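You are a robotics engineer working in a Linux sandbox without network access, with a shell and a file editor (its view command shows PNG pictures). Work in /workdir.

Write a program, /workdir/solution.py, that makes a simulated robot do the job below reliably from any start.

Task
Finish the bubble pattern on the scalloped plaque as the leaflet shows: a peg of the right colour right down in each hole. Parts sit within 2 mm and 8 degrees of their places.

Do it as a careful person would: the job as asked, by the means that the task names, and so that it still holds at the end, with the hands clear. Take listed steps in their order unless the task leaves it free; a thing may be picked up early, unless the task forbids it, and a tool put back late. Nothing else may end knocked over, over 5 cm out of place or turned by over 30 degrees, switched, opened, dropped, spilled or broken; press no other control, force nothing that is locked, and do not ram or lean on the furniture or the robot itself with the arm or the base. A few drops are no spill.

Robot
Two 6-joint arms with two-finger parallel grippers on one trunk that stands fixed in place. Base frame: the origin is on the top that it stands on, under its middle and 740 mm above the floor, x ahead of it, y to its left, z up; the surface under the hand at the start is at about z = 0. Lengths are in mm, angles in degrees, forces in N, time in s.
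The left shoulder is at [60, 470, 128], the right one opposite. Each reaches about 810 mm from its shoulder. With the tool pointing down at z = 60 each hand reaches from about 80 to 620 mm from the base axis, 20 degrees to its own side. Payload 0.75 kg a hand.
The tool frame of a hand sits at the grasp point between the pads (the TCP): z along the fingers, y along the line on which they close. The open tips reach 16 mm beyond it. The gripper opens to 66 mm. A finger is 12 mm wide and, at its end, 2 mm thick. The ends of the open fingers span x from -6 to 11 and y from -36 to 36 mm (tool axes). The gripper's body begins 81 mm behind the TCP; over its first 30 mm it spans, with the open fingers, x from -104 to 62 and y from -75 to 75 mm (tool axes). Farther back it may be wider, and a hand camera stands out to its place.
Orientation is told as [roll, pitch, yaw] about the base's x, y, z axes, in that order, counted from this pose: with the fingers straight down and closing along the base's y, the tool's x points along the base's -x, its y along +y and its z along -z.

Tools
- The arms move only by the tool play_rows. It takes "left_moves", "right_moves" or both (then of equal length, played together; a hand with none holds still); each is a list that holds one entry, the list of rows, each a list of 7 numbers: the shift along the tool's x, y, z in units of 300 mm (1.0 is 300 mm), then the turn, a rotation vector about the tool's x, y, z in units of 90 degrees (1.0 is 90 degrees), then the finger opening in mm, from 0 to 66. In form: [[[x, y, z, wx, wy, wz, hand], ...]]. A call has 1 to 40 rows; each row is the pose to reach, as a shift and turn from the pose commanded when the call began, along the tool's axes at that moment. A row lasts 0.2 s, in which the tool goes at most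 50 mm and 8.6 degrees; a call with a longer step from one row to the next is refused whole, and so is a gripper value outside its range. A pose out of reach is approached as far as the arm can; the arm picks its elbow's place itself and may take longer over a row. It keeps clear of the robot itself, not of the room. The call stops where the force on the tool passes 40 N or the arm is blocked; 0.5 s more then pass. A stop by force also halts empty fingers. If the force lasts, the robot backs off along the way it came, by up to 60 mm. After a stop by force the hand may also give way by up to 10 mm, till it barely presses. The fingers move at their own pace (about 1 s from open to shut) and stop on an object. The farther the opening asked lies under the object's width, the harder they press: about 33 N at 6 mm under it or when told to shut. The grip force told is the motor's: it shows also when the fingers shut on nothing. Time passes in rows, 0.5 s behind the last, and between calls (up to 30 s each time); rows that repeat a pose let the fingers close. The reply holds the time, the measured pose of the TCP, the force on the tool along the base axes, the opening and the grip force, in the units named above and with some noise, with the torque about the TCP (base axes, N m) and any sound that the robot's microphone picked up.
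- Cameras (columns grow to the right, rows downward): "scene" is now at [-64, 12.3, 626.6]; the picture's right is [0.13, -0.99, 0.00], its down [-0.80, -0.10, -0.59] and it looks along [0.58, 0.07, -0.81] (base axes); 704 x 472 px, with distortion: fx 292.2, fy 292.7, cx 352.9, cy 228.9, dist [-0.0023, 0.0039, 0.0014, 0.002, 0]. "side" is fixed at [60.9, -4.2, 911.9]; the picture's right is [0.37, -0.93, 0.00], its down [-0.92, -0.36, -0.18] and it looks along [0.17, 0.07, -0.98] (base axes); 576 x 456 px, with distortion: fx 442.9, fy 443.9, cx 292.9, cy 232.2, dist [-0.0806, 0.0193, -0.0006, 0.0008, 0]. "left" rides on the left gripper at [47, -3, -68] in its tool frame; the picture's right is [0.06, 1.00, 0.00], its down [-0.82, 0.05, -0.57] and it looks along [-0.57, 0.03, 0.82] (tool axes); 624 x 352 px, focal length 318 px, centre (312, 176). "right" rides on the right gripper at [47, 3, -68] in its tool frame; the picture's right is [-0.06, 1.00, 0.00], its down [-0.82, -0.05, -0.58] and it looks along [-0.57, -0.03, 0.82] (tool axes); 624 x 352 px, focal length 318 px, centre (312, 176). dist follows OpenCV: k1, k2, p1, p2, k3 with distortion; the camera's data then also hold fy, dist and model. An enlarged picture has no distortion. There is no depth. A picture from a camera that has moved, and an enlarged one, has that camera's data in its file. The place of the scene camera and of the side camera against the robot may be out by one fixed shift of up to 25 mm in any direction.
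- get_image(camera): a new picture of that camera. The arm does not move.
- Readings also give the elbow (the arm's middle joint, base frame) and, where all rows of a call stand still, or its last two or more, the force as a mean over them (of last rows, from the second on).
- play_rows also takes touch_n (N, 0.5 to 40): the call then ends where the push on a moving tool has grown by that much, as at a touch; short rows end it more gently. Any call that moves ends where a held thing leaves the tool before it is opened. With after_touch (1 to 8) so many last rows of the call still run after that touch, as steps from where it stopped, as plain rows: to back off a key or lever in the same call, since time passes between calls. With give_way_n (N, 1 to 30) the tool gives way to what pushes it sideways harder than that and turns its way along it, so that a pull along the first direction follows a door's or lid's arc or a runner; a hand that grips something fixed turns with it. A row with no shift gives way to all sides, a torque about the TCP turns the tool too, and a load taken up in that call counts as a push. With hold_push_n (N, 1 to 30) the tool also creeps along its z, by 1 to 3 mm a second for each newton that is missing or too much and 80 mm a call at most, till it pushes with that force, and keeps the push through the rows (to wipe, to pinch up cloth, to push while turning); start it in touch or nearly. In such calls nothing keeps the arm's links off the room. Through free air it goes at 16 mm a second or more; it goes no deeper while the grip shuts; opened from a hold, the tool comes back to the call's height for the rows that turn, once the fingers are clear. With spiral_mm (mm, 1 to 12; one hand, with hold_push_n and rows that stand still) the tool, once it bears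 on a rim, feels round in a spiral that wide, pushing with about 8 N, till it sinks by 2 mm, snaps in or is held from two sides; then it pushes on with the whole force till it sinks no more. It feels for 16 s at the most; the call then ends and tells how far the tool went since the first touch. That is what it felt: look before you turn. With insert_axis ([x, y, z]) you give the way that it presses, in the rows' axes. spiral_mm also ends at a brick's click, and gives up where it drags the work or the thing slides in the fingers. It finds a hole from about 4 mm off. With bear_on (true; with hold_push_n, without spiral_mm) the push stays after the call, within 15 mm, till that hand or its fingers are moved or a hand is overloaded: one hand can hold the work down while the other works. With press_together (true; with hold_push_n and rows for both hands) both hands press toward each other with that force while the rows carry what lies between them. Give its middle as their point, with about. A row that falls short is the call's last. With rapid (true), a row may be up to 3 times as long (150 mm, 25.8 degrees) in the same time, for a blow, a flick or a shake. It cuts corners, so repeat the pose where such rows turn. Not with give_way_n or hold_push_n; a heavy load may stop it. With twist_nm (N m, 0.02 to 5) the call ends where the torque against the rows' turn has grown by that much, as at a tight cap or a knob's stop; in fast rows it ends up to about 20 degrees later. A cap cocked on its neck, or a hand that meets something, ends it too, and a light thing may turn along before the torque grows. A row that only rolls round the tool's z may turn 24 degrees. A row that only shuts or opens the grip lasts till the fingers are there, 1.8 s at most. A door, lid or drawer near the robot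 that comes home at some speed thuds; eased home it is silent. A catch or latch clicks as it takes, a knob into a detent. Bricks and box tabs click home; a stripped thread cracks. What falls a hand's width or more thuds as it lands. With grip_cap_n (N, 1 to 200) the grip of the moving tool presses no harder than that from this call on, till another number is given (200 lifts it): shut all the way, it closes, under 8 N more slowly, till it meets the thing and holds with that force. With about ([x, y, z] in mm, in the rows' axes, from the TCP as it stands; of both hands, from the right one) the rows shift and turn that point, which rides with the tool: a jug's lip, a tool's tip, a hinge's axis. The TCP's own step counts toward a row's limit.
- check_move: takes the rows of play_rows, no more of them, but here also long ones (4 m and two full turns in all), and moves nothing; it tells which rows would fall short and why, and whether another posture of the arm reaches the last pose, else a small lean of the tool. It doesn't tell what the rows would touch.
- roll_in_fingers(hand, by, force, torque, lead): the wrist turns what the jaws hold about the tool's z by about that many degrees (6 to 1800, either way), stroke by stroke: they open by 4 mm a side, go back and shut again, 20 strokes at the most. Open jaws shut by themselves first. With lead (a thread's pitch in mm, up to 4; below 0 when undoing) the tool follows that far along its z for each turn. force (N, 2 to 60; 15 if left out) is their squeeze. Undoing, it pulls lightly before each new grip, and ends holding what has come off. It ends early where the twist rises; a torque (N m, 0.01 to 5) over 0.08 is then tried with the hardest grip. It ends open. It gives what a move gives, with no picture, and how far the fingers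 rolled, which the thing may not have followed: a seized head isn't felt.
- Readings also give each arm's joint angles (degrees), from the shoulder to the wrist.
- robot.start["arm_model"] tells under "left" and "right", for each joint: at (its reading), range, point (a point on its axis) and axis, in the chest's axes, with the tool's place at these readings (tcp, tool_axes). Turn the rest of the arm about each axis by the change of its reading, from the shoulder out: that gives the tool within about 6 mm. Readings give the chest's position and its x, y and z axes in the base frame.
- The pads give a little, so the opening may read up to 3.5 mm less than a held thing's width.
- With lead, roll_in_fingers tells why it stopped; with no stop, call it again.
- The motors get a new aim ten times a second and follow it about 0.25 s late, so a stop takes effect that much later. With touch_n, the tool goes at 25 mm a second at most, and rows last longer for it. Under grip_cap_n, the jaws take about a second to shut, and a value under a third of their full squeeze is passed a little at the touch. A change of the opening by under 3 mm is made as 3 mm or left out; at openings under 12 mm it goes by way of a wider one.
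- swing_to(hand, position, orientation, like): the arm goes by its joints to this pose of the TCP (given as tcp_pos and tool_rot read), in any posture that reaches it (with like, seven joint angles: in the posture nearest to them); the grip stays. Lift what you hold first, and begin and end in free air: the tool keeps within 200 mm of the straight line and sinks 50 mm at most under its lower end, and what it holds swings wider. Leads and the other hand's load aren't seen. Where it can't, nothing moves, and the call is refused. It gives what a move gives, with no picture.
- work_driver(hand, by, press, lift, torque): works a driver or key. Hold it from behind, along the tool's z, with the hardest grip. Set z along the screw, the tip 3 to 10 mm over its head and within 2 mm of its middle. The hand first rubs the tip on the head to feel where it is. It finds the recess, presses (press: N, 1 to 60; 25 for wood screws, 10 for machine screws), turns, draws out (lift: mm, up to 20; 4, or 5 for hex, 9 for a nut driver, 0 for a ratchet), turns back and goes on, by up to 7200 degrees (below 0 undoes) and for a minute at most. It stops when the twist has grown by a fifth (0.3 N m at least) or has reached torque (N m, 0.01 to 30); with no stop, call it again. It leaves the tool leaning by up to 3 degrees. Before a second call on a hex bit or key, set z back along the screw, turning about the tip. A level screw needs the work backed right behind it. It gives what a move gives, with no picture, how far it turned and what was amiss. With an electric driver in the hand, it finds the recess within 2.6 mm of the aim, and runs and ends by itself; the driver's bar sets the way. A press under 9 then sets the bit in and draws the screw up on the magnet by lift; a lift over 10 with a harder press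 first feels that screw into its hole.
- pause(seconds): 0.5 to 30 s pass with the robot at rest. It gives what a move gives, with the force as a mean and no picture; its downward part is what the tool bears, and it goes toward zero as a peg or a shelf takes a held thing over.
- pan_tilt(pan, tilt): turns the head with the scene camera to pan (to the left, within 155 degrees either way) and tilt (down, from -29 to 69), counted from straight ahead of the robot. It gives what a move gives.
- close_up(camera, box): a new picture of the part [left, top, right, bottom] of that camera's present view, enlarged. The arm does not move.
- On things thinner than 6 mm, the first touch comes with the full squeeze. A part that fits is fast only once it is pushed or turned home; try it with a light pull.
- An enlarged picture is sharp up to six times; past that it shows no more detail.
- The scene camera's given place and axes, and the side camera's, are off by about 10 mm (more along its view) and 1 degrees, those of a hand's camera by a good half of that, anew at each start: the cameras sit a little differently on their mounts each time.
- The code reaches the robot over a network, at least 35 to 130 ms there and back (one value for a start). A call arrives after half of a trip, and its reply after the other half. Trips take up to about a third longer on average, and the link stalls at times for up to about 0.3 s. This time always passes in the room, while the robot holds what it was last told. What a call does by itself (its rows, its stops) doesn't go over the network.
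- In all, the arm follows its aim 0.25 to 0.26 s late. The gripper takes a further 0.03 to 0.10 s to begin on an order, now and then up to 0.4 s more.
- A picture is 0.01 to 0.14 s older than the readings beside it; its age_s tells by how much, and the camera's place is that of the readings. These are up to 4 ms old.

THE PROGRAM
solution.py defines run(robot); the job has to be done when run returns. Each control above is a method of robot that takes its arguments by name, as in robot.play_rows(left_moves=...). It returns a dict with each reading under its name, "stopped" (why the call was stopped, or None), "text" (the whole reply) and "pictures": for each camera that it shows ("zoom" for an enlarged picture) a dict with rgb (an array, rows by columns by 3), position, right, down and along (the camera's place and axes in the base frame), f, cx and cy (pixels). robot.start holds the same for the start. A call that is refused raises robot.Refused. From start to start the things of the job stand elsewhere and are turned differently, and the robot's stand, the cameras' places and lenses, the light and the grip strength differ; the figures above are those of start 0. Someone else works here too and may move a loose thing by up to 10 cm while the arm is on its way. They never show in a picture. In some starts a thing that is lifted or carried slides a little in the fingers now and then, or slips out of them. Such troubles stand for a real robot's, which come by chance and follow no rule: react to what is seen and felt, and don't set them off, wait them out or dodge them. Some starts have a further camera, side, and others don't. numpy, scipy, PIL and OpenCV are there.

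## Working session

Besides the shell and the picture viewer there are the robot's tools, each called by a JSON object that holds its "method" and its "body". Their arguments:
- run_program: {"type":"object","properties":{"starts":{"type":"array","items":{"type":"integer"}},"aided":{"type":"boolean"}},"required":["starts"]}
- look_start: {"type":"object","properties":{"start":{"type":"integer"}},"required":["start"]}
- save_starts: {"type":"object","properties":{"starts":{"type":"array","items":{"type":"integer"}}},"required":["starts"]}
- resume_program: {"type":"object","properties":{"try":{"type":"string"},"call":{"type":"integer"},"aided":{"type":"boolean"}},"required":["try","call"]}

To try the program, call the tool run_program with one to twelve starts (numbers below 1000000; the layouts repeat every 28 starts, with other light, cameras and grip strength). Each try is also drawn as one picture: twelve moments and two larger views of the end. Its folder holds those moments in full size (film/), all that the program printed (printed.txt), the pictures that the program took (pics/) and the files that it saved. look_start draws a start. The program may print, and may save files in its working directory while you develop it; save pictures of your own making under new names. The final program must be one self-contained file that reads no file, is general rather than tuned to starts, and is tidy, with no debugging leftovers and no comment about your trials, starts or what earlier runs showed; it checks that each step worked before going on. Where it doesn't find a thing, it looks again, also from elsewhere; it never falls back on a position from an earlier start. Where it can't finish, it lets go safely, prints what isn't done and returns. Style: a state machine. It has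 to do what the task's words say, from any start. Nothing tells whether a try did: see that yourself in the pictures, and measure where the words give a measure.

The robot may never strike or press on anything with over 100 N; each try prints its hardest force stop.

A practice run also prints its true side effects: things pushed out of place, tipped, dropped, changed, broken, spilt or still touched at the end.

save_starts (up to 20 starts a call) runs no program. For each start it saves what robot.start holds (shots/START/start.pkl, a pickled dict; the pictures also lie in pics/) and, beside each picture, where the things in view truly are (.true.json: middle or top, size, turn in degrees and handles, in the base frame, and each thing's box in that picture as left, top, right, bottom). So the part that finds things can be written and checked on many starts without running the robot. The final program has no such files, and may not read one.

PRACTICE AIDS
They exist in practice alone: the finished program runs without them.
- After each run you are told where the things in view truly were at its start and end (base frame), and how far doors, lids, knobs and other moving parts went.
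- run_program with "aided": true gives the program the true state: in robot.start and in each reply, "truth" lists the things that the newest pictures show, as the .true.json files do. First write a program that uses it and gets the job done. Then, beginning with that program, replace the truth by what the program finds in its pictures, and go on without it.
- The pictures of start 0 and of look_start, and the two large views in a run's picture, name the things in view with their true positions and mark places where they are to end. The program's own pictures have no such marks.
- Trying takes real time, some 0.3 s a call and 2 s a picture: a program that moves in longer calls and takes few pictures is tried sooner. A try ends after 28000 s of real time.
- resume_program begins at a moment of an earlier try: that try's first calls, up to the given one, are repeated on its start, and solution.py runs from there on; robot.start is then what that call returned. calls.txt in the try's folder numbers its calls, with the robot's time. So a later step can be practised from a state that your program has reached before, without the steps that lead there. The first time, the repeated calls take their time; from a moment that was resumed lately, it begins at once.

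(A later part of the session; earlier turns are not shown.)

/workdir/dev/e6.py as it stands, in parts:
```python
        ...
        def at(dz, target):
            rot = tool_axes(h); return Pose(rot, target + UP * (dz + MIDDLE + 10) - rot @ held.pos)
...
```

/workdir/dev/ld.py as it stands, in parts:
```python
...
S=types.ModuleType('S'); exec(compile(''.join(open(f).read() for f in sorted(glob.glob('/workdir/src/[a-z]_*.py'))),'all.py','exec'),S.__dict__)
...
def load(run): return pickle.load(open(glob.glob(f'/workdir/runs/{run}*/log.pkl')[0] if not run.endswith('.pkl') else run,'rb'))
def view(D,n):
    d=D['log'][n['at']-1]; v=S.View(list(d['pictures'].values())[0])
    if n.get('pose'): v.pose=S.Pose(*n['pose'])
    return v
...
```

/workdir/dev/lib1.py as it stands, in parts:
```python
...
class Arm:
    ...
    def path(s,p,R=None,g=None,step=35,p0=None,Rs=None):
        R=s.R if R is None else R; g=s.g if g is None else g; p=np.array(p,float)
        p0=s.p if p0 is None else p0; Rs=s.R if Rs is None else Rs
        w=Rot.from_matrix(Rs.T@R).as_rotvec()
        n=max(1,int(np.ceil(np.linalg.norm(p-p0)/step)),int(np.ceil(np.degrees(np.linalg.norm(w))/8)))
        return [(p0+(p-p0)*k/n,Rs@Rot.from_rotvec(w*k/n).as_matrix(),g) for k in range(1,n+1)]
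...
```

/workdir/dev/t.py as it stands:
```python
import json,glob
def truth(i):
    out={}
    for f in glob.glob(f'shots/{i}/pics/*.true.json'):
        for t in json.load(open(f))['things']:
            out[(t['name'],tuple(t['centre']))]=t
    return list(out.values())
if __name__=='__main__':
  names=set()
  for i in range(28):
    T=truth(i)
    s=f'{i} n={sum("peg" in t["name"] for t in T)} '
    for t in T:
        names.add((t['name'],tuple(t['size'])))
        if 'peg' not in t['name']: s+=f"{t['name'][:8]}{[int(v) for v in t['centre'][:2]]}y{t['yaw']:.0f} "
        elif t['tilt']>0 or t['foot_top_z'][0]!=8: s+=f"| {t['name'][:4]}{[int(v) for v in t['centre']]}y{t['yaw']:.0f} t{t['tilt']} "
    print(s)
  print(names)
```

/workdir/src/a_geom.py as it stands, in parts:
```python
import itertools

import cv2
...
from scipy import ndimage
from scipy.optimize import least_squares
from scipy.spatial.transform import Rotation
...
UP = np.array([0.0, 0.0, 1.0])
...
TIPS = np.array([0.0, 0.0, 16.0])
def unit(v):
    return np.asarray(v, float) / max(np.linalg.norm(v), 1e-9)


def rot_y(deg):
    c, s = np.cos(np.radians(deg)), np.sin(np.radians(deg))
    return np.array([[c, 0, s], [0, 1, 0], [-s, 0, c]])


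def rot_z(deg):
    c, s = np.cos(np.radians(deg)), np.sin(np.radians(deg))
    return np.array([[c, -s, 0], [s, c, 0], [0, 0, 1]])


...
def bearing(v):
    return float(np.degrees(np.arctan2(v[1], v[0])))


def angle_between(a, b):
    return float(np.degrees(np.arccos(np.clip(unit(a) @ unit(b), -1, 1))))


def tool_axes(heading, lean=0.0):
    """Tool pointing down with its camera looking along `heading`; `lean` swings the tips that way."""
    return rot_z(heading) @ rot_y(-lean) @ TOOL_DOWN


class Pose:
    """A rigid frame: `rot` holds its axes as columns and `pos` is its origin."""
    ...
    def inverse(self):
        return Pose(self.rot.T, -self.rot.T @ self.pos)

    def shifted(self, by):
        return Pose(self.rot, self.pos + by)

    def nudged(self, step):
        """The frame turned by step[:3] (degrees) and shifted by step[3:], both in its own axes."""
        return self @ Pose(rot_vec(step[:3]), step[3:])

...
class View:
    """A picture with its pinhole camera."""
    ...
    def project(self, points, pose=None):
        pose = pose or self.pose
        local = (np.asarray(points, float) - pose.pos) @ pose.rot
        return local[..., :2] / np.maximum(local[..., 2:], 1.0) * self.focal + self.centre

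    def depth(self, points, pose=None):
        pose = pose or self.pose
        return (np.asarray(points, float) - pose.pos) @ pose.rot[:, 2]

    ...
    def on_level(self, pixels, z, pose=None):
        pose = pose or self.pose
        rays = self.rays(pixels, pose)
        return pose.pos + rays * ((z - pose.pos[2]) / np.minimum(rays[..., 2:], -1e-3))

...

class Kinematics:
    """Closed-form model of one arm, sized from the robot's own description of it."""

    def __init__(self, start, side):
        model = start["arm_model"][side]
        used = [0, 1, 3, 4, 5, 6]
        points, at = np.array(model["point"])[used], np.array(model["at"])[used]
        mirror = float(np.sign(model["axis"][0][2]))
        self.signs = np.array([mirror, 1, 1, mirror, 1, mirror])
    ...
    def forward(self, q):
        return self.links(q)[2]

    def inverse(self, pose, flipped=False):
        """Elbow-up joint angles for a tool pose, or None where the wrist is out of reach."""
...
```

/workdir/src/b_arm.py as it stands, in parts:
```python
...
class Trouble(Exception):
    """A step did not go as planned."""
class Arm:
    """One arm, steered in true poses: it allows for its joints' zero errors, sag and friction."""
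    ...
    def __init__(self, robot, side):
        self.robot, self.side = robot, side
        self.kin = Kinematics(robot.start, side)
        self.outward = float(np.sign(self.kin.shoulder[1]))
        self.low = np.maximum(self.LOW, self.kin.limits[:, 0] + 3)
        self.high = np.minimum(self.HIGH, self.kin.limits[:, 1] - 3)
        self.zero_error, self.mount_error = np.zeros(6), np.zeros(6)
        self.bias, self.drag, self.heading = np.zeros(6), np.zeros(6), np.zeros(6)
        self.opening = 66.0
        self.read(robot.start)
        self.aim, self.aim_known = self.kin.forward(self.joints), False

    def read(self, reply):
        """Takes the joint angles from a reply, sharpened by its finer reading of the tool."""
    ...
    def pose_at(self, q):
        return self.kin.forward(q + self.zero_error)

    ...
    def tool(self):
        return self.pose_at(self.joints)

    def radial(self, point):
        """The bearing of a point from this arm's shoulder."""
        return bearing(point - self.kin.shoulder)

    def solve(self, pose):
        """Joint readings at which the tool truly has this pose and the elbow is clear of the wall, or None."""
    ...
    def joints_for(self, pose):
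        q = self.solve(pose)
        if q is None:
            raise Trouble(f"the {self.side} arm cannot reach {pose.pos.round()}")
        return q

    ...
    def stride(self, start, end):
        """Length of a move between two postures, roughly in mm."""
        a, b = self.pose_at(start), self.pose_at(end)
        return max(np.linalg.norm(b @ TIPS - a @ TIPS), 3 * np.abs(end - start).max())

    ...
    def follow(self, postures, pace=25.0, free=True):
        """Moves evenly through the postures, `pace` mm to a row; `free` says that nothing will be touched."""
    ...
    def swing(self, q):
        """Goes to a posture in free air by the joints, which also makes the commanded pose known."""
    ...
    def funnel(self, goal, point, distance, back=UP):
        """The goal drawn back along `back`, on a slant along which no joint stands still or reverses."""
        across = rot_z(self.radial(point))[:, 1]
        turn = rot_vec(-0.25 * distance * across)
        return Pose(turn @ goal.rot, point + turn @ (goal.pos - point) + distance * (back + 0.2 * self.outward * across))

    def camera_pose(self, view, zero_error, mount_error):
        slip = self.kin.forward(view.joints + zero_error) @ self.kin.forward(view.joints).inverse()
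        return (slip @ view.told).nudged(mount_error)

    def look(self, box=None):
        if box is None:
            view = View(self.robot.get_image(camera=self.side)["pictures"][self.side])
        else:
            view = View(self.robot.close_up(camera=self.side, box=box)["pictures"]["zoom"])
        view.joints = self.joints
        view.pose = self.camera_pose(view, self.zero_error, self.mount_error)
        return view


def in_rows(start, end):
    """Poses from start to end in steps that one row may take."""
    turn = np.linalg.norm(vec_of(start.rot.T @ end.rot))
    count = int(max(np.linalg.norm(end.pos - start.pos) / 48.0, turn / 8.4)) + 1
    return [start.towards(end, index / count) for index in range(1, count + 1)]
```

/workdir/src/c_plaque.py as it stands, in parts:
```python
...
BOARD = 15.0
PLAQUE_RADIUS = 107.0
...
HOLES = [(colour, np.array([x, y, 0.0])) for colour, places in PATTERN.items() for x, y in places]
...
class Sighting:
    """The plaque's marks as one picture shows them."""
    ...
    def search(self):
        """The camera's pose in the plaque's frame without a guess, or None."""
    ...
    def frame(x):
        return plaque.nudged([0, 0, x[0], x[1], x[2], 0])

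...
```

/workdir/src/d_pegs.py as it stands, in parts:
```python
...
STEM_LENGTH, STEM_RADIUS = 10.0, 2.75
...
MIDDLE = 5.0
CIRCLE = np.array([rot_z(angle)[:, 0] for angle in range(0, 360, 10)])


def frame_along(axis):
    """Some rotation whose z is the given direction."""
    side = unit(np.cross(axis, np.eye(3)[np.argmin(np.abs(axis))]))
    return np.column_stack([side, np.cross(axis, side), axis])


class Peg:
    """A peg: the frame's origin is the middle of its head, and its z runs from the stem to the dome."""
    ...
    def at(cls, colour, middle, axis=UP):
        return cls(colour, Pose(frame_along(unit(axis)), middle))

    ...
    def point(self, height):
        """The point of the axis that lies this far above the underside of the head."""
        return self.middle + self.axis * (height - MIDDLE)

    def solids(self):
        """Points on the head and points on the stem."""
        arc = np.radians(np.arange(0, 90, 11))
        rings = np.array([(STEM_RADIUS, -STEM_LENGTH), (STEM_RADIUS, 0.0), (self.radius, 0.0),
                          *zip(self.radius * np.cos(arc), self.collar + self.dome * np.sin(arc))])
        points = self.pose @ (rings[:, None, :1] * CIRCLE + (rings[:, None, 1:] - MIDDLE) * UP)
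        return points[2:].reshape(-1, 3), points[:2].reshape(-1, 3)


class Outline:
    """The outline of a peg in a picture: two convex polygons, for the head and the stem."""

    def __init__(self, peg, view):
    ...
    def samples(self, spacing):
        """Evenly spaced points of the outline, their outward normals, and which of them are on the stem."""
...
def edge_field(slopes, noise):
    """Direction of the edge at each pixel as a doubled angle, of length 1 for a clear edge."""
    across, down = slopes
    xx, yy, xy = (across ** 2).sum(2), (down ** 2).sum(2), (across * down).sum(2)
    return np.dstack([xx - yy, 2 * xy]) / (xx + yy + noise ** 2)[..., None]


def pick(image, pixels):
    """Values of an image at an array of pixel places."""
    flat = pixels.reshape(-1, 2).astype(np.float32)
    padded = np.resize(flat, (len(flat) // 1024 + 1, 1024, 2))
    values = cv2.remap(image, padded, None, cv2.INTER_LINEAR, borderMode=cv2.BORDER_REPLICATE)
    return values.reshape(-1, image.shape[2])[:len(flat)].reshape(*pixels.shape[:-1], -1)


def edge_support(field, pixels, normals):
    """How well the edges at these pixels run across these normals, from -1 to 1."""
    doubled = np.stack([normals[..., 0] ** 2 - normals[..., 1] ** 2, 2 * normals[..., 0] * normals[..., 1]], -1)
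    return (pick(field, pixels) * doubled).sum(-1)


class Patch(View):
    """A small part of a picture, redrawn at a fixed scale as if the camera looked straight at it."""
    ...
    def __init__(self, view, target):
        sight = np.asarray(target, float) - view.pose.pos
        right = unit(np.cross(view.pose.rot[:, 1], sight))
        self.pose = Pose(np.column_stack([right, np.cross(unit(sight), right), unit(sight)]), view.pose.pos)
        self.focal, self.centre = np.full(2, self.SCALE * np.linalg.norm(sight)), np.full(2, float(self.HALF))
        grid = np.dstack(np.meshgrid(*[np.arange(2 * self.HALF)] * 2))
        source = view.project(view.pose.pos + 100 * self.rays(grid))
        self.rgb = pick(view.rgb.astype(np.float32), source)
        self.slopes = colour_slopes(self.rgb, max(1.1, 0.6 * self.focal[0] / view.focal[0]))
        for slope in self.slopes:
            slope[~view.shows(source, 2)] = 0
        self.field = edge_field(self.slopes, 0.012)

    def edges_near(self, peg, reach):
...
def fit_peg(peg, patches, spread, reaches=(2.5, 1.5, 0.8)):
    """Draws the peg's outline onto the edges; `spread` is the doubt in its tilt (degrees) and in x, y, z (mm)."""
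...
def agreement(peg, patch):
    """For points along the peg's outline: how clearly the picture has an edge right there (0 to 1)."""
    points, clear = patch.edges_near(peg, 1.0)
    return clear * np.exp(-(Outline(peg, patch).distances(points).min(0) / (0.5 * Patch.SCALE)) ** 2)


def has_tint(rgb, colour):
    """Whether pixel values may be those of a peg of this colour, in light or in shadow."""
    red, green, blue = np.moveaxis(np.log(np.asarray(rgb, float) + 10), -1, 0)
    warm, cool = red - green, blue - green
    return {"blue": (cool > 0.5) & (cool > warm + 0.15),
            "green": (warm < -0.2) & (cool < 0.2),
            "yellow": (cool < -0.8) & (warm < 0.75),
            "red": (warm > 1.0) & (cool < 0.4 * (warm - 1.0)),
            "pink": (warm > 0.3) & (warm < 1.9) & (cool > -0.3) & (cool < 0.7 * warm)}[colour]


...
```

```bash
cd /workdir; cat > src/e_room.py <<'E'


# ---------------------------------------------------------------- the room

HOLDER_TOP = 18.0
LEAFLET_WIDTH, LEAFLET_HEIGHT, LEAFLET_LEAN = 420.0, 265.0, 33.0
MAST = np.array([[0.0, 0.0, 0.0], [-160.0, 0.0, 700.0]])
WALL_Y = -550.0


def tints(rgb):
    """How much redder and how much bluer than green the pixel values are, on a log scale."""
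    red, green, blue = np.moveaxis(np.log(np.asarray(rgb, float) + 10), -1, 0)
    return np.stack([red - green, blue - green], -1)


def paper_tint(view, plaque):
    face = plaque @ np.concatenate([CIRCLE * radius for radius in (15, 35, 55, 86)])
    colours = pick(view.rgb.astype(np.float32), view.project(face))
    return np.median(tints(colours[colours[:, 1] >= np.median(colours[:, 1])]), 0)


def find_holders(view, plaque):
    """The wooden holders, as (frame on the table, half sizes)."""
    warm, cool = np.moveaxis(tints(cv2.GaussianBlur(view.rgb, (0, 0), 1.0)) - paper_tint(view, plaque), -1, 0)
    wood = cv2.morphologyEx(((cool < -0.3) & (warm < 0.3 - cool)).astype(np.uint8), cv2.MORPH_OPEN, np.ones((3, 3)))
    holders = []
    for contour in cv2.findContours(wood, cv2.RETR_EXTERNAL, cv2.CHAIN_APPROX_SIMPLE)[0]:
        hull = cv2.convexHull(contour)[:, 0]
        if cv2.contourArea(hull) < 300:
            continue
        area, outline = cv2.intersectConvexConvex(*[view.on_level(hull, z)[:, :2].astype(np.float32) for z in (0, HOLDER_TOP)])
        if 6000 < area < 40000:
            (x, y), size, angle = cv2.minAreaRect(outline)
            if np.hypot(x - plaque.pos[0], y - plaque.pos[1]) > PLAQUE_RADIUS and -100 < x < 600 and abs(y) < 480:
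                holders.append((Pose(rot_z(angle), (x, y, 0)), np.array(size) / 2 + 1))
    return holders


def find_leaflet(view, plaque):
    """The frame at the middle of the leaflet's foot, its x pointing to the back; None where it is not seen."""
    xs, ys = np.arange(250.0, 640.0, 2), np.arange(-450.0, 450.0, 2)
    cells = np.stack(np.broadcast_arrays(xs[:, None], ys, 0.0), -1)
    tint = tints(pick(cv2.GaussianBlur(view.rgb.astype(np.float32), (0, 0), 0.8), view.project(cells))) - paper_tint(view, plaque)
    table = np.median(tint[:50], (0, 1))
    paper = np.linalg.norm(tint, axis=2) < 0.5 * np.linalg.norm(table)
    paper &= np.linalg.norm((cells - plaque.pos)[..., :2] - [5, 0], axis=2) > PLAQUE_RADIUS + 12
    paper = ndimage.binary_opening(paper, np.ones((2, 4)))
    edge = np.column_stack([xs[paper.argmax(0)], ys, np.zeros_like(ys)])[paper.any(0)]
    best, most = None, 0.25 * LEAFLET_WIDTH
    for angle in range(-25, 26):
        local = edge @ rot_z(angle)
        near = np.abs(local[:, :1] - local[:, 0]) < 3
        if len(local) and near.sum(1).max() > most:
            foot = local[near[near.sum(1).argmax()]]
            middle = np.array([np.median(foot[:, 0]), np.percentile(foot[:, 1], [1, 99]).mean(), 0])
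            best, most = Pose(rot_z(angle), rot_z(angle) @ middle), len(foot)
    return best


def hand_shape(opening):
    """Points on a hand in its tool frame, and the room that each of them needs."""
    sections = [(15.7, -2, 8), (10, -4.5, 9.5), (5, -7, 11), (0, -9, 12), (-10, -13, 14), (-20, -17.5, 16), (-35, -24, 23), (-50, -30, 30)]
    fingers = [(x, way * (opening / 2 + thick), z, 0) for z, near, far in sections for x in np.linspace(near, far, 3)
               for thick in (0, 2 + 0.45 * (15.7 - z)) for way in (-1, 1)]
    rail = [(x, y, z, 8) for x in (-25, 25) for y in np.linspace(-78, 78, 7) for z in (-72, -110)]
    ends = [(x, y, z, 8) for x, z in ((45, -62), (60, -80), (60, -110), (-60, -80), (-90, -83), (-104, -105), (-112, -122))
            for y in (-28, 0, 28)]
    wrist = [(0, 0, z, 55) for z in (-150, -200, -245)]
    shape = np.array(fingers + rail + ends + wrist, float)
    return shape[:, :3], shape[:, 3]


def outside(*excesses):
    """Distance from a box, given by how far the points lie beyond each pair of its faces."""
    excesses = np.array(excesses)
    return np.linalg.norm(np.maximum(excesses, 0), axis=0) + np.minimum(excesses.max(0), 0)


class Room:
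    """What is known of the things on the table, and how near a hand would come to them."""

    def __init__(self, arms):
        self.arms = arms
        self.plaque = self.leaflet = None
        self.holders, self.loose, self.filled = [], [], set()

    def seated(self, hole):
        """The peg as it belongs in a hole."""
        colour, place = HOLES[hole]
        return Peg.at(colour, self.plaque @ place + UP * MIDDLE)

    def on_holder(self, point):
        return any((np.abs(frame.inverse() @ point)[:2] < half).all() for frame, half in self.holders)

    def on_plaque(self, point):
        return np.linalg.norm((point - self.plaque.pos)[:2]) < PLAQUE_RADIUS

    def behind_leaflet(self, points):
        """Whether the points on the table lie under the leaflet or are hidden by it."""
        if self.leaflet is None:
            return np.zeros(len(points), bool)
        x, y, _ = (self.leaflet.inverse() @ points).T
        return (x > -10) & (np.abs(y) < LEAFLET_WIDTH / 2 + 5 + 0.35 * x)

    def gaps(self, arm, pose, opening, skip=None):
        """The least distance of the hand from each obstacle but the peg `skip`."""
        points, pads = hand_shape(opening)
        points = pose @ points
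        x, y, z = points.T
        rim = np.linalg.norm((points - self.plaque.pos)[:, :2], axis=1)
        along = np.clip((points - MAST[0]) @ unit(MAST[1] - MAST[0]), 0, None)
        gaps = [z, y - WALL_Y, outside(rim - PLAQUE_RADIUS, z - BOARD), outside(np.abs(rim - 97) - 6, z - BOARD - 3),
                np.linalg.norm(points - MAST[0] - along[:, None] * unit(MAST[1] - MAST[0]), axis=1) - 32,
                outside(np.hypot(x, y) - 56, z - 25), outside(np.linalg.norm((points - arm.kin.shoulder)[:, :2], axis=1) - 75, z - 170)]
        gaps += [outside(*(np.abs(frame.inverse() @ points)[:, :2] - half).T, z - HOLDER_TOP) for frame, half in self.holders]
        if self.leaflet is not None:
            local = self.leaflet.inverse() @ points
            gaps.append(outside(-local @ rot_y(LEAFLET_LEAN)[:, 0], np.abs(local[:, 1]) - LEAFLET_WIDTH / 2, z - LEAFLET_HEIGHT) - 6)
        pegs = [peg for peg in self.loose if peg is not skip] + [self.seated(hole) for hole in self.filled]
        gaps += [np.linalg.norm(points - peg.middle, axis=1) - peg.radius - 1.5 for peg in pegs]
        other = self.arms[1 - self.arms.index(arm)]
        theirs, their_pads = hand_shape(other.width)
        gaps.append((cdist(points, other.tool @ theirs) - their_pads).min(1))
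        return (np.array(gaps) - pads).min(1)
E
sed -i 's/^from scipy.optimize import least_squares/from scipy.optimize import least_squares\nfrom scipy.spatial.distance import cdist/' src/a_geom.py
cat > dev/c1.py <<'E'
import sys,time; sys.path.insert(0,'/workdir/dev')
from ld import *
ims=[]
for run in ['011_start29','011_start31','011_start41','011_start49','011_start55','013_start5']:
    D=load(run)
    d=[d for d in D['log'] if d['call']=='get_image' and d['args']['camera']=='scene'][0]
    v=S.View(d['pictures']['scene'])
    z=S.View([d for d in D['log'] if d['call']=='close_up'][0]['pictures']['zoom']); s=S.Sighting(z,31); cam=s.search()
    T=d['truth']; P=[t for t in T if 'scall' in t['name']][0]
    pl=S.Pose(S.rot_z(P['yaw']+89.3),[*P['centre'][:2],15]); pl=S.Pose(S.rot_z(P['yaw']),pl.pos)
    v.pose=(pl@cam)@z.told.inverse()@v.told
    H=S.find_holders(v,pl); Lf=S.find_leaflet(v,pl)
    print(run,P['yaw'],S.bearing((z.told@cam.inverse()).rot[:,0]),(v.pose.pos-v.told.pos),[(f.pos[:2].round(),(2*h).round()) for f,h in H],[t['centre'] for t in T if 'holder' in t['name']],Lf and (Lf.pos,S.bearing(Lf.rot[:,0])))
E
python3 dev/c1.py
```

```text
011_start29 -92.0 -3.30355868884299 [383.06 323.82   2.29] [(array([ 70., -54.]), array([ 92., 180.])), (array([520., -50.]), array([ 91., 179.]))] [[313.0, -247.0, 9.0]] None
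011_start31 -104.0 -15.047667411294011 [295.2  258.51  -6.1 ] [(array([441., -56.]), array([ 90., 178.])), (array([-11., -66.]), array([ 91., 178.]))] [[240.0, -245.0, 9.0]] (array([ 250., -143.,    0.]), 0.0)
011_start41 -85.0 4.771342770800342 [348.62 493.91  -1.33] [(array([140., 175.]), array([ 89., 177.])), (array([589., 166.]), array([176.,  88.]))] [[277.0, 299.0, 9.0]] None
011_start49 -83.0 6.58273467439761 [243.09 362.36  -9.53] [(array([ -5., 164.]), array([ 93., 183.])), (array([445., -21.]), array([179.,  91.]))] [[326.0, 274.0, 9.0]] (array([ 250., -275.,    0.]), 0.0)
011_start55 -92.0 -2.699602630564385 [329.16 242.94  -0.7 ] [(array([452.,   2.]), array([179.,  90.])), (array([ 20., -59.]), array([ 91., 178.]))] [[240.0, -245.0, 9.0]] (array([ 252.12, -204.63,    0.  ]), -1.0)
013_start5 -82.0 6.769915188847343 [260.55 322.45   0.7 ] [(array([440.,  29.]), array([178.,  89.])), (array([ -6., -21.]), array([ 90., 178.]))] [[211.0, 242.0, 9.0]] (array([ 250., -296.,    0.]), 0.0)
```

```bash
cd /workdir; sed -i "s/; pl=S.Pose(S.rot_z(P\['yaw'\]),pl.pos)//; s/+89.3/+89.1/; s/print(run,P\['yaw'\],S.bearing((z.told@cam.inverse()).rot\[:,0\]),/print(run,/" dev/c1.py; python3 dev/c1.py; python3 - <<'E'
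import json,glob
for i in (1,3,13,21,27,5):
    for f in glob.glob(f'/workdir/shots/{i}/pics/*.true.json'):
        for t in json.load(open(f))['things']:
            if 'holder' in t['name'] or 'leaf' in t['name']: print(i,t['name'],t['centre'],t['yaw'])
E
```

```text
011_start29 [17.07 -6.23  2.29] [(array([ 66., 415.]), array([208.,  96.])), (array([  74., -420.]), array([ 99., 209.])), (array([ 315., -248.]), array([ 92., 180.])), (array([317., 202.]), array([179.,  91.]))] [[313.0, -247.0, 9.0]] (array([ 453.04, -105.93,    0.  ]), -4.0)
011_start31 [ -3.48 -11.11  -6.1 ] [(array([237., 206.]), array([178.,  90.])), (array([ 241., -246.]), array([178.,  91.]))] [[240.0, -245.0, 9.0]] (array([ 378.26, -102.99,    0.  ]), 3.0000000000000004)
011_start41 [ 18.28 -14.54  -1.33] [(array([ 258., -152.]), array([177.,  89.])), (array([274., 297.]), array([ 88., 176.]))] [[277.0, 299.0, 9.0]] (array([515.27,  25.99,   0.  ]), 1.0)
011_start49 [11.31  0.89 -9.53] [(array([ 130., -174.]), array([183.,  93.])), (array([323., 274.]), array([ 91., 179.]))] [[326.0, 274.0, 9.0]] (array([396.23, -36.01,   0.  ]), 1.0)
011_start55 [19.22 -8.3  -0.7 ] [(array([186., 188.]), array([ 90., 179.])), (array([ 241., -246.]), array([178.,  91.]))] [[240.0, -245.0, 9.0]] (array([378.21,  45.93,   0.  ]), 5.0)
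013_start5 [ -9.35 -10.48   0.7 ] [(array([  52., -478.]), array([219., 212.])), (array([212., 241.]), array([ 89., 178.])), (array([ 255., -205.]), array([ 90., 178.]))] [[211.0, 242.0, 9.0]] (array([378.29,   3.02,   0.  ]), -2.0)
1 drop holder [319.0, 201.0, 9.0] -84.0
1 drop holder [319.0, 201.0, 9.0] -84.0
1 drop holder [319.0, 201.0, 9.0] -84.0
1 drop holder [319.0, 201.0, 9.0] -84.0
3 plaque leaflet [471.0, -97.0, 133.0] -87.0
3 plaque leaflet [471.0, -97.0, 133.0] -87.0
3 plaque leaflet [471.0, -97.0, 133.0] -87.0
3 plaque leaflet [471.0, -97.0, 133.0] -87.0
13 drop holder [277.0, 299.0, 9.0] -99.0
13 drop holder [277.0, 299.0, 9.0] -99.0
13 drop holder [277.0, 299.0, 9.0] -99.0
13 drop holder [277.0, 299.0, 9.0] -99.0
21 plaque leaflet [488.0, -38.0, 133.0] -90.0
21 drop holder [325.0, 274.0, 9.0] -103.0
21 plaque leaflet [488.0, -38.0, 133.0] -90.0
21 drop holder [325.0, 274.0, 9.0] -103.0
21 plaque leaflet [488.0, -38.0, 133.0] -90.0
21 drop holder [325.0, 274.0, 9.0] -103.0
21 plaque leaflet [488.0, -38.0, 133.0] -90.0
21 drop holder [325.0, 274.0, 9.0] -103.0
27 plaque leaflet [471.0, 54.0, 133.0] -85.0
27 plaque leaflet [471.0, 54.0, 133.0] -85.0
27 plaque leaflet [471.0, 54.0, 133.0] -85.0
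27 plaque leaflet [471.0, 54.0, 133.0] -85.0
5 plaque leaflet [471.0, 0.0, 133.0] -92.0
5 plaque leaflet [471.0, 0.0, 133.0] -92.0
5 plaque leaflet [471.0, 0.0, 133.0] -92.0
5 plaque leaflet [471.0, 0.0, 133.0] -92.0
```

```bash
cd /workdir; cat >> dev/c1.py <<'E'
print(v.on_level(np.array([[232,10.],[470,17]]),265), v.on_level(np.array([[253,170.],[443,175]]),0))
E
python3 - <<'E'
s=open('/workdir/src/e_room.py').read()
s=s.replace("""        if 6000 < area < 40000:
            (x, y), size, angle = cv2.minAreaRect(outline)
            if np.hypot(x - plaque.pos[0], y - plaque.pos[1]) > PLAQUE_RADIUS and -100 < x < 600 and abs(y) < 480:
""","""        if 6000 < area < 22000:
            (x, y), size, angle = cv2.minAreaRect(outline)
            if np.hypot(x - plaque.pos[0], y - plaque.pos[1]) > PLAQUE_RADIUS and max(size) < 195 and abs(y) < 410 and 0 < x < 600:
""")
open('/workdir/src/e_room.py','w').write(s)
E
python3 dev/c1.py | cut -c1-200
```

```text
011_start29 [17.07 -6.23  2.29] [(array([ 315., -248.]), array([ 92., 180.])), (array([317., 202.]), array([179.,  91.]))] [[313.0, -247.0, 9.0]] (array([ 453.04, -105.93,    0.  ]), -4.0)
011_start31 [ -3.48 -11.11  -6.1 ] [(array([237., 206.]), array([178.,  90.])), (array([ 241., -246.]), array([178.,  91.]))] [[240.0, -245.0, 9.0]] (array([ 378.26, -102.99,    0.  ]), 3.000000000000
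011_start41 [ 18.28 -14.54  -1.33] [(array([ 258., -152.]), array([177.,  89.])), (array([274., 297.]), array([ 88., 176.]))] [[277.0, 299.0, 9.0]] (array([515.27,  25.99,   0.  ]), 1.0)
011_start49 [11.31  0.89 -9.53] [(array([ 130., -174.]), array([183.,  93.])), (array([323., 274.]), array([ 91., 179.]))] [[326.0, 274.0, 9.0]] (array([396.23, -36.01,   0.  ]), 1.0)
011_start55 [19.22 -8.3  -0.7 ] [(array([186., 188.]), array([ 90., 179.])), (array([ 241., -246.]), array([178.,  91.]))] [[240.0, -245.0, 9.0]] (array([378.21,  45.93,   0.  ]), 5.0)
013_start5 [ -9.35 -10.48   0.7 ] [(array([212., 241.]), array([ 89., 178.])), (array([ 255., -205.]), array([ 90., 178.]))] [[211.0, 242.0, 9.0]] (array([378.29,   3.02,   0.  ]), -2.0)
[[ 528.56  202.86  265.  ]
 [ 514.57 -212.19  265.  ]] [[ 384.2   212.46    0.  ]
 [ 374.98 -212.79    0.  ]]
```

```bash
cd /workdir; python3 - <<'E'
s=open('src/e_room.py').read()
s=s.replace("420.0, 265.0, 33.0","420.0, 265.0, 28.0")
s=s.replace('''    def gaps(self, arm, pose, opening, skip=None):
        """The least distance of the hand from each obstacle but the peg `skip`."""''','''    def gaps(self, arm, pose, opening, skip=None, other=None):
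        """The hand's least distance from each obstacle but the peg `skip`; `other` is a pose of the other hand."""''')
s=s.replace('''        other = self.arms[1 - self.arms.index(arm)]
        theirs, their_pads = hand_shape(other.width)
        gaps.append((cdist(points, other.tool @ theirs) - their_pads).min(1))''','''        theirs, their_pads = hand_shape(round(arm.partner.width))
        gaps.append((cdist(points, (other or arm.partner.tool) @ theirs) - their_pads).min(1))''')
s=s.replace('''    def __init__(self, arms):
        self.arms = arms
''','''    def __init__(self):
''')
s=s.replace("def hand_shape(opening):","@functools.cache\ndef hand_shape(opening):")
s=s.replace("points, pads = hand_shape(opening)","points, pads = hand_shape(round(opening))")
s=s.replace('''def tints(rgb):
    """How much redder and how much bluer than green the pixel values are, on a log scale."""
    red, green, blue = np.moveaxis(np.log(np.asarray(rgb, float) + 10), -1, 0)
    return np.stack([red - green, blue - green], -1)


''','')
s+='''

class Head:
    """The scene camera on the robot's head."""

    def __init__(self, robot):
        self.robot = robot
        self.size = robot.start["pictures"]["scene"]["rgb"].shape[1::-1]
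        self.error = Pose(np.eye(3), np.zeros(3))
        self.turned = self.whole = None

    def turn(self, pan, tilt):
        if self.turned != (pan, tilt):
            self.robot.pan_tilt(pan=pan, tilt=tilt)
            self.turned = (pan, tilt)
            self.whole = self.look()

    def look(self, box=None):
        view = View(self.robot.close_up(camera="scene", box=box or [0, 0, *self.size])["pictures"]["zoom"])
        view.pose = view.told @ self.error
        return view

    def look_over(self, low, high):
        """An enlarged picture of a rectangle of the table."""
        corners = [(x, y, 15.0) for x in (low[0], high[0]) for y in (low[1], high[1])]
        pixels = self.whole.project(corners, self.whole.told @ self.error)
        return self.look(box_round((pixels.min(0) + pixels.max(0)) / 2, np.ptp(pixels, axis=0) / 2, self.size))
'''
open('src/e_room.py','w').write(s)

s=open('src/a_geom.py').read()
s=s.replace("import itertools\n","import copy\nimport enum\nimport functools\nimport itertools\n")
s=s.replace('''class Kinematics:''','''def box_round(middle, half, size):
    """A box with the picture's proportions that holds the given half sizes and lies within the picture."""
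    size = np.array(size, float)
    half = size * np.clip(np.max(half / size), 1 / 12, 1 / 2)
    middle = np.clip(middle, half, size - half)
    return np.r_[middle - half, middle + half].clip(0, np.tile(size, 2)).tolist()


class Kinematics:''')
open('src/a_geom.py','w').write(s)

s=open('src/b_arm.py').read()
s=s.replace('''        self.opening = 66.0
        self.read(robot.start)
''','''        self.opening, self.partner = 66.0, None
        self.read(robot.start)
        self.lens = View(robot.start["pictures"][side])
        self.mount = self.kin.forward(self.joints).inverse() @ self.lens.told
''')
s=s.replace('''        view.pose = self.camera_pose(view, self.zero_error, self.mount_error)
        return view
''','''        view.pose = self.camera_pose(view, self.zero_error, self.mount_error)
        return view

    def look_at(self, point, radius=30.0):
        """An enlarged picture of what lies within `radius` of a point."""
        camera = self.tool @ self.mount.nudged(self.mount_error)
        half = radius * self.lens.focal / max(self.lens.depth(point, camera), 40.0)
        return self.look(box_round(self.lens.project(point, camera), half, self.lens.rgb.shape[1::-1]))

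    def facing(self, point, rot, distance):
        """The tool pose with these axes in which the camera looks straight at a point."""
        return Pose(rot, point - rot @ (self.mount.nudged(self.mount_error) @ (UP * distance)))
''')
open('src/b_arm.py','w').write(s)

s=open('src/d_pegs.py').read()
s=s.replace('''    """Some rotation whose z is the given direction."""
    side = unit(np.cross(axis, np.eye(3)[np.argmin(np.abs(axis))]))
    return np.column_stack([side, np.cross(axis, side), axis])''','''    """The rotation whose z is the given direction and whose y is level."""
    return rot_z(bearing(axis)) @ rot_y(angle_between(axis, UP))''')
s=s.replace("Pose(frame_along(unit(axis)), middle)","Pose(frame_along(axis), middle)")
s=s.replace('''        self.field = edge_field(self.slopes, 0.012)
''','''        self.field = cv2.GaussianBlur(edge_field(self.slopes, 0.012), (0, 0), 0.3 * self.SCALE)
''')
s=s.replace('''def has_tint(rgb, colour):
    """Whether pixel values may be those of a peg of this colour, in light or in shadow."""
    red, green, blue = np.moveaxis(np.log(np.asarray(rgb, float) + 10), -1, 0)
    warm, cool = red - green, blue - green
''','''def triangulate(views, pixels):
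    """The point nearest to the rays through these pixels."""
    rays = [unit(view.rays(pixel)) for view, pixel in zip(views, pixels)]
    across = [np.eye(3) - np.outer(ray, ray) for ray in rays]
    return np.linalg.solve(sum(across), sum(part @ view.pose.pos for part, view in zip(across, views)))


def line_up(peg, patch):
    """Slides the peg's outline to where the patch supports it best: that support, and the pixel of its middle."""
    points, normals, _ = Outline(peg, patch).samples(1.5 * Patch.SCALE)
    support = (edge_support(patch.field, points + SLIDES[:, None] * Patch.SCALE, normals) - 0.2).sum(1)
    return support.max(), patch.project(peg.middle) + SLIDES[support.argmax()] * Patch.SCALE


def match(peg, patches, tilt):
    """Fits a peg to patches whose cameras may each be a little off; returns a score and the fitted peg."""
    pixels = [line_up(peg, patch)[1] for patch in patches]
    middle = triangulate(patches, pixels)
    patches = [copy.copy(patch) for patch in patches]
    for patch, pixel in zip(patches, pixels):
        ray, sight = unit(patch.rays(pixel)), middle - patch.pose.pos
        patch.pose = patch.pose.shifted(sight - ray * (ray @ sight))
    peg = fit_peg(Peg.at(peg.colour, middle, peg.axis), patches, (tilt, 3, 3, 3), (1.6, 1.0, 0.7))
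    return sum((agreement(peg, patch) - 0.3).sum() for patch in patches), Peg.at(peg.colour, peg.middle, peg.axis)


def orientations(peg, patches, within=180.0):
    """The ways the peg may lie, with its axis no farther than `within` from the given one, as (score, peg)."""
    axes = DIRECTIONS[DIRECTIONS @ peg.axis >= np.cos(np.radians(within))]
    support = np.array([sum(line_up(Peg.at(peg.colour, peg.middle, axis), patch)[0] for patch in patches) for axis in axes])
    chosen = []
    for axis in axes[np.argsort(-support)]:
        if len(chosen) < 6 and all(angle_between(axis, other) > 17 for other in chosen):
            chosen.append(axis)
    return [match(Peg.at(peg.colour, peg.middle, axis), patches, 15.0) for axis in chosen]


def tints(rgb):
    """How much redder and how much bluer than green the pixel values are, on a log scale."""
    red, green, blue = np.moveaxis(np.log(np.asarray(rgb, float) + 10), -1, 0)
    return np.stack([red - green, blue - green], -1)


def has_tint(rgb, colour):
    """Whether pixel values may be those of a peg of this colour, in light or in shadow."""
    warm, cool = np.moveaxis(tints(rgb), -1, 0)
''')
s=s.replace('''range(0, 360, 10)])
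''','''range(0, 360, 10)])
DIRECTIONS = np.array([rot_z(137.508 * index) @ [np.sqrt(1 - z * z), 0, z] for index, z in enumerate(np.linspace(1, -1, 360))])
SLIDES = np.array([step for step in itertools.product(np.arange(-5.6, 5.7, 0.7), repeat=2) if np.hypot(*step) < 5.9])
''')
s=s.replace('''        return points[2:].reshape(-1, 3), points[:2].reshape(-1, 3)
''','''        return points[2:].reshape(-1, 3), points[:2].reshape(-1, 3)

    @property
    def lowest(self):
        return min(solid[:, 2].min() for solid in self.solids())
''')
open('src/d_pegs.py','w').write(s)
E
cat > src/f_plan.py <<'E'


# ---------------------------------------------------------------- planning

TRAVEL_HEIGHT = 62.0
GRIP_ROOM, RELEASE_ROOM = 12.0, 8.0
NOTHING = (np.inf, None)


def by_head(lean):
    """The tool's pose in the frame of a peg that it holds by the collar of the head."""
    rot = tool_axes(0, lean)
    height = 4.0 + 3.0 * abs(np.sin(np.radians(lean)))
    return Pose(rot, UP * (height - MIDDLE) - rot @ [3.0, 0.0, 14.0])


def by_stem(lean):
    """The tool's pose in the frame of a peg that it holds by the stem."""
    rot = tool_axes(0, 180 + lean)
    height = -2.5 - 3.5 * np.cos(np.radians(lean)) - 5.0 * abs(np.sin(np.radians(lean)))
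    return Pose(rot, UP * (height - MIDDLE) - rot @ [3.0, 0.0, 12.2])


def cheapest(plans):
    return min(plans, key=lambda plan: plan[0], default=NOTHING)


def strain(q, pose):
    """How awkward a posture is: a leaning tool, a twisted or straight wrist and a stretched elbow all count."""
    return (0.03 * angle_between(pose.rot[:, 2], -UP) + 0.012 * abs(q[3]) + 0.003 * abs(q[5])
            + 0.05 * max(0, 40 - q[2]) + 0.05 * max(0, 32 - q[4]))


class Planner:
    """Chooses tool poses and ways that the arms can reach and that keep clear of everything in the room."""

    def __init__(self, room):
        self.room = room

    def round_peg(self, arm, peg, hold, opening, in_air=False, other=None):
        """The best turn of a hold about the peg's axis, as (cost, tool pose)."""
        plans = []
        for spin in range(0, 360, 15):
            pose = peg.pose.nudged([0, 0, spin, 0, 0, 0]) @ hold
            back = -pose.rot[:, 2] if in_air else UP
            q = arm.solve(pose)
            if q is None or any(arm.solve(way) is None for way in (pose.shifted(15 * back), arm.funnel(pose, peg.middle, 32, back))):
                continue
            plans.append((strain(q, pose), pose))
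        best = NOTHING
        for cost, pose in sorted(plans, key=lambda plan: plan[0]):
            if cost >= best[0]:
                break
            gaps = self.room.gaps(arm, pose, opening, peg, other)
            if gaps.min() > -1.5:
                best = cheapest([best, (cost + (np.maximum(5 - gaps, 0) ** 2).sum() / 8, pose)])
        return best

    def placing(self, arm, colour, hold):
        """The best empty hole for a held peg, as (cost, (hole, tool pose with the stem just above the hole))."""
        plans = []
        for hole in self.room.empty(colour):
            peg = self.room.seated(hole)
            peg = Peg.at(colour, peg.middle + 2 * UP)
            cost, pose = self.round_peg(arm, peg, hold, 2 * peg.radius + RELEASE_ROOM)
            if pose is not None:
                own, others = (np.linalg.norm(peg.middle - each.kin.shoulder) for each in (arm, arm.partner))
                plans.append((cost + (own - others) / 300, (hole, pose.shifted(UP * (STEM_LENGTH - 2)))))
        return cheapest(plans)

    def head_grasp(self, arm, peg, leans=(0, -12, 12, -22, 22, -31, 31, -40, 40), **options):
        """The best grasp from which the peg can go straight into a hole, as (cost, tool pose)."""
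        best = NOTHING
        for lean in leans:
            cost, pose = self.round_peg(arm, peg, by_head(lean), 2 * peg.radius + GRIP_ROOM, **options)
            if cost + 0.03 * abs(lean) - 1 < best[0]:
                best = cheapest([best, (cost + self.placing(arm, peg.colour, by_head(lean))[0], pose)])
        return best

    def stem_grasp(self, arm, peg):
        """The best grasp of a lying peg by its stem, as (cost, tool pose); a slanting one is easier to hand over."""
        plans = [(lean, self.round_peg(arm, peg, by_stem(lean), 2 * STEM_RADIUS + GRIP_ROOM)) for lean in range(-70, 71, 10)]
        return cheapest([(cost - 0.015 * abs(lean), pose) for lean, (cost, pose) in plans])

    def meeting(self, giver, colour, hold):
        """How to offer a peg that is held by its stem to the other hand, as (cost, giver's tool pose)."""
        plans = []
        for place, turn, rise in itertools.product([(240, 0, 120), (300, 0, 170)], (-30, 0, 30, 60), (0, 20, 40)):
            peg = Peg.at(colour, np.array(place, float), rot_z(-giver.outward * (90 - turn)) @ rot_y(-rise)[:, 0])
            cost, pose = self.round_peg(giver, peg, hold, 2 * STEM_RADIUS, in_air=True)
            if pose is not None:
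                taking = cheapest([self.round_peg(giver.partner, peg, by_head(lean), 2 * peg.radius + GRIP_ROOM, True, pose)
                                   for lean in (-22, 0, 22)])
                plans.append((cost + taking[0], pose))
        return cheapest(plans)

    def free(self, arm, poses, room=8.0):
        """The first of the poses that the arm can take with room to spare, or None."""
        for pose in poses:
            if arm.solve(pose) is not None and self.room.gaps(arm, pose, arm.opening).min() > room:
                return pose
        return None

    def viewpoint(self, arm, point, spin, distance, lean=0.0):
        """A pose that looks at a point with the wrist turned by `spin`, leaning as near to `lean` as it can."""
        rots = [tool_axes(arm.radial(point), lean + extra) @ rot_z(spin) for extra in (0, -10, 10, -20, 20, -30, 30, -40, 40, -50)]
        return self.free(arm, (arm.facing(point, rot, distance + extra) for extra in (0, 35, 70) for rot in rots))

    def travel(self, arm, goal):
        """Goes up, across above everything on the table, and down to the goal."""
        start, end = arm.joints, arm.joints_for(goal)
        detours = sorted(itertools.product(range(0, 91, 15), range(-45, 181, 15)), key=lambda way: np.hypot(1.5 * way[0], way[1]))
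        heights = [max((arm.pose_at(q) @ TIPS)[2], TRAVEL_HEIGHT) for q in (start, end)]
        postures = []
        for part in np.linspace(0, 1, int(arm.stride(start, end) / 35) + 2):
            pose = arm.pose_at(start + (end - start) * part)
            pose = pose.shifted(UP * (np.interp(part, (0, 1), heights) - (pose @ TIPS)[2]))
            inward = -rot_z(arm.radial(pose.pos))[:, 0]
            pose = self.free(arm, (pose.shifted(UP * up + inward * back) for up, back in detours), 4.0)
            if pose is None:
                raise Trouble(f"the {arm.side} arm has no free way to {goal.pos.round()}")
            postures.append(arm.solve(pose))
        if not arm.aim_known:
            arm.follow(postures[:1], pace=12, free=False)
            arm.swing(postures[0])
        arm.follow([*postures, end])

    def park(self, arm, height=240.0):
        """Takes a hand to the side, out of the other's way and out of the scene camera's view."""
        goal = Pose(tool_axes(0), (320.0, 440.0 * arm.outward, height))
        if np.linalg.norm(arm.tool.pos - goal.pos) > 25:
            self.travel(arm, goal)
E
python3 - <<'E'
s=open('/workdir/src/e_room.py').read()
s=s.replace('''    def on_holder(self, point):''','''    def empty(self, colour):
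        return [hole for hole, (wanted, _) in enumerate(HOLES) if wanted == colour and hole not in self.filled]

    def on_holder(self, point):''')
open('/workdir/src/e_room.py','w').write(s)
E
cat > dev/c2.py <<'E'
import sys,time; sys.path.insert(0,'/workdir/dev')
from ld import *
from t import truth
def world(i):
    class Rb: start=pickle.load(open(f'/workdir/shots/{i}/start.pkl','rb'))
    L,R=S.Arm(Rb,'left'),S.Arm(Rb,'right'); L.partner,R.partner=R,L
    for a in (L,R): a.joints=a.solve(S.Pose(S.tool_axes(0),(320,440*a.outward,240)))
    room=S.Room(); T=truth(i)
    for t in T:
        c=np.array(t['centre'],float)
        if 'scall' in t['name']: room.plaque=S.Pose(S.rot_z(t['yaw']+89.1),[*c[:2],15])
        if 'holder' in t['name']: room.holders.append((S.Pose(S.rot_z(t['yaw']),c*[1,1,0]),np.array([46,90.])))
        if 'leaf' in t['name']: room.leaflet=S.Pose(S.rot_z(t['yaw']+90),[c[0]-93,c[1],0])
        if 'peg' in t['name']:
            ax=S.rot_z(t['yaw']*3)@S.rot_y(t['tilt'])[:,2]; p=S.Peg.at(colour(t),c+ax*3,ax)
            if t['tilt']>20: p=S.Peg.at(p.colour,p.middle-S.UP*p.lowest,ax)
            room.loose.append(p)
    if room.leaflet is None: room.leaflet=S.Pose(np.eye(3),[max(room.plaque.pos[0]+140,380),0,0])
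    return L,R,room,S.Planner(room)
if __name__=='__main__':
  for i in map(int,sys.argv[1:]):
    L,R,room,P=world(i); out=[]
    for col in S.PATTERN:
        for p in [p for p in room.loose if p.colour==col]:
            a=L if p.middle[1]>0 else R; t0=time.time()
            c,pose=P.head_grasp(a,p)
            vs=[P.viewpoint(a,p.middle,s,160) for s in(-55,55)]
            if pose is not None and np.isfinite(c):
                hold=p.pose.inverse()@pose; c2,(h,pl)=P.placing(a,col,hold); room.filled.add(h)
                lean=S.angle_between(pose.rot[:,2],-p.axis)
                if lean>1 or None in vs or c>3: out.append(f"{col}{p.middle[:2].round()} c{c:.1f} lean{lean:.0f} q{a.solve(pose).round()} -> {a.solve(pl).round()} {'NOVIEW' if None in vs else ''} {time.time()-t0:.1f}s")
            else:
                c,pose=P.stem_grasp(a,p)
                if pose is None: out.append(f"{col}{p.middle} NO GRASP"); continue
                hold=p.pose.inverse()@pose; c2,m=P.meeting(a,col,hold)
                if m is None: out.append('NO MEETING'); continue
                q0=a.joints; a.joints=a.solve(m); a.width=5; pg=S.Peg(col,m@hold.inverse()); c3,tk=P.head_grasp(a.partner,pg,in_air=True)
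                out.append(f"{col}{p.middle[:2].round()} STEM c{c:.1f} d{S.angle_between(pose.rot[:,2],p.axis):.0f} q{a.solve(pose).round()} meet {c2:.1f} {pg.middle} {pg.axis} q{a.joints.round()} take {c3:.1f} lean{S.angle_between(tk.rot[:,2],-pg.axis):.0f} {a.partner.solve(tk).round()} {time.time()-t0:.1f}s")
                a.joints=q0; a.width=66; room.filled.add(room.empty(col)[0])
            room.loose.remove(p)
    print(i,*out,sep='\n   ')
E
python3 dev/c2.py 0 3 12 13 14 20 21 27
```

```text
0
   blue[  97. -141.] c1.3 lean12 q[ 83.   2. 131.   3.  36.  -9.] -> [61. 53. 42. -0. 74.  1.]  0.2s
   pink[252. -57.] STEM c-0.2 d30 q[64. 27. 90. -1. 63. 71.] meet 5.9 [300.   0. 170.] [-0.47  0.81  0.34] q[38. 29. 94. 86. 78. 58.] take 2.3 lean31 [64.  9. 96. -4. 36.  6.] 1.5s
3
   blue[ 123. -280.] c1.2 lean22 q[ 73.   2. 133.  -1.  67.  -2.] -> [ 67.  37.  74.  -8.  90. -21.]  0.1s
   red[ 218. -268.] c0.6 lean12 q[ 51.   3. 127.   1.  62.   5.] -> [71. 33. 78. -1. 81. -4.]  0.1s
   green[ 174. -222.] c0.4 lean12 q[ 65.   5. 124.   1.  63.   4.] -> [74. 28. 88. -0. 77. -1.]  0.2s
   pink[ 224. -161.] STEM c-0.2 d30 q[ 61.  10. 117.  -1.  53.  74.] meet 5.8 [300.   0. 170.] [0.   0.77 0.64] q[ 44.  28. 116. 126.  80.  40.] take 2.2 lean12 [ 55.  13.  90.  28.  48. -49.] 1.3s
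12
   blue[  -6. -337.] c2.6 lean40 q[118.   9. 134.  -1.  78.  -1.] -> [ 70.  47.  61. -22. 105. -34.]  0.2s
   red[ 182. -252.] c0.5 lean12 q[ 61.   2. 129.   0.  61.   1.] -> [66. 31. 82.  1. 79.  6.]  0.1s
   green[ 141. -204.] c0.6 lean12 q[ 73.   6. 123.  -0.  63.  -1.] -> [73. 32. 79. -0. 80. -2.]  0.2s
13
   blue[ 198. -230.] c2.3 lean22 q[ 60.  14. 116.   0.  72.   0.] -> [  60.   56.   38.  -20.   76. -116.]  0.2s
   red[330. -73.] c1.0 lean12 q[55. 25. 96.  1. 48. -5.] -> [55. 46. 55.  1. 67. -5.]  0.2s
   red[ 234. -173.] c1.2 lean12 q[ 60.   3. 128.   0.  38.  -1.] -> [59. 52. 44.  0. 73. -1.]  0.1s
   green[228. 206.] c7.0 lean40 q[ 87.   6. 151. -94.  46. 131.] -> [ 55.  58.  39. -14. 120. -22.]  0.2s
   green[ 321. -125.] c1.3 lean12 q[ 52.  16. 107.   2.  44.  -9.] -> [63. 51. 44. -1. 72.  3.]  0.1s
14
   blue[206. 160.] c1.5 lean12 q[ 65.   2. 128.  -2.  38.   7.] -> [66. 53. 41. -1. 74.  6.]  0.3s
   blue[ 176. -401.] c0.7 lean12 q[ 19. -20. 154.   8.  56.  29.] -> [ 57.  26.  90. -11.  70. -58.]  0.2s
   blue[304. 149.] c1.6 lean12 q[ 52.  12. 114.   3.  42. -10.] -> [ 66.  51.  45. -10.  77.  52.]  0.2s
   green[ 223. -280.] c0.1 lean12 q[ 49.   2. 129.   1.  61.   3.] -> [61. 22. 97.  0. 73.  1.]  0.1s
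20
   blue[ 156. -389.] c1.5 lean22 q[ 24. -12. 150.  10.  63.  18.] -> [ 59.  55.  40.  -0. 107.  -1.]  0.2s
   blue[359. 172.] c1.4 lean12 q[ 45.  15. 110.   0.  43.  -0.] -> [64. 53. 42. -1. 74.  4.]  0.2s
   red[411. -72.  14.] NO GRASP
   red[398. 152.] c1.7 lean12 q[  48.   25.   95.  -13.   56. -110.] -> [62. 53. 42.  9. 94. 47.]  0.5s
   pink[419. 194.  24.] NO GRASP
21
   blue[  87. -272.] STEM c0.2 d60 q[ 80.   8. 128.   3.  76.  17.] meet 4.1 [300.  -0. 170.] [0.5  0.87 0.  ] q[64. 11. 90. -2. 49.  5.] take 3.8 lean12 [40. 26. 96. 87. 73. 44.] 1.3s
   red[ 117. -201.] c1.4 lean12 q[ 78.   6. 123.   1.  63.   2.] -> [66. 54. 39.  9. 94. 51.]  0.2s
27
   blue[  98. -210.] c0.6 lean12 q[ 81.   5. 127.   1.  60.   5.] -> [63. 38. 69.  1. 85.  3.]  0.2s
   blue[196. 157.] c1.5 lean12 q[ 67.   2. 128.  -2.  38.   9.] -> [69. 47. 52. -2. 69.  9.]  0.2s
   red[ 218. -268.] c0.6 lean12 q[ 51.   3. 127.   1.  62.   5.] -> [66. 33. 78.  1. 81.  6.]  0.2s
   green[ 174. -222.] c0.4 lean12 q[ 65.   5. 124.   1.  63.   4.] -> [70. 26. 90. -1. 76. -5.]  0.2s
   green[ 353. -242.] STEM c-0.8 d70 q[ 40.  15. 111.   0.  54. -68.] meet 3.7 [300.   0. 170.] [-0.38  0.66  0.64] q[42. 24. 89. 65. 69. 75.] take 2.0 lean12 [64. 10. 95. -4. 38.  6.] 1.8s
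```

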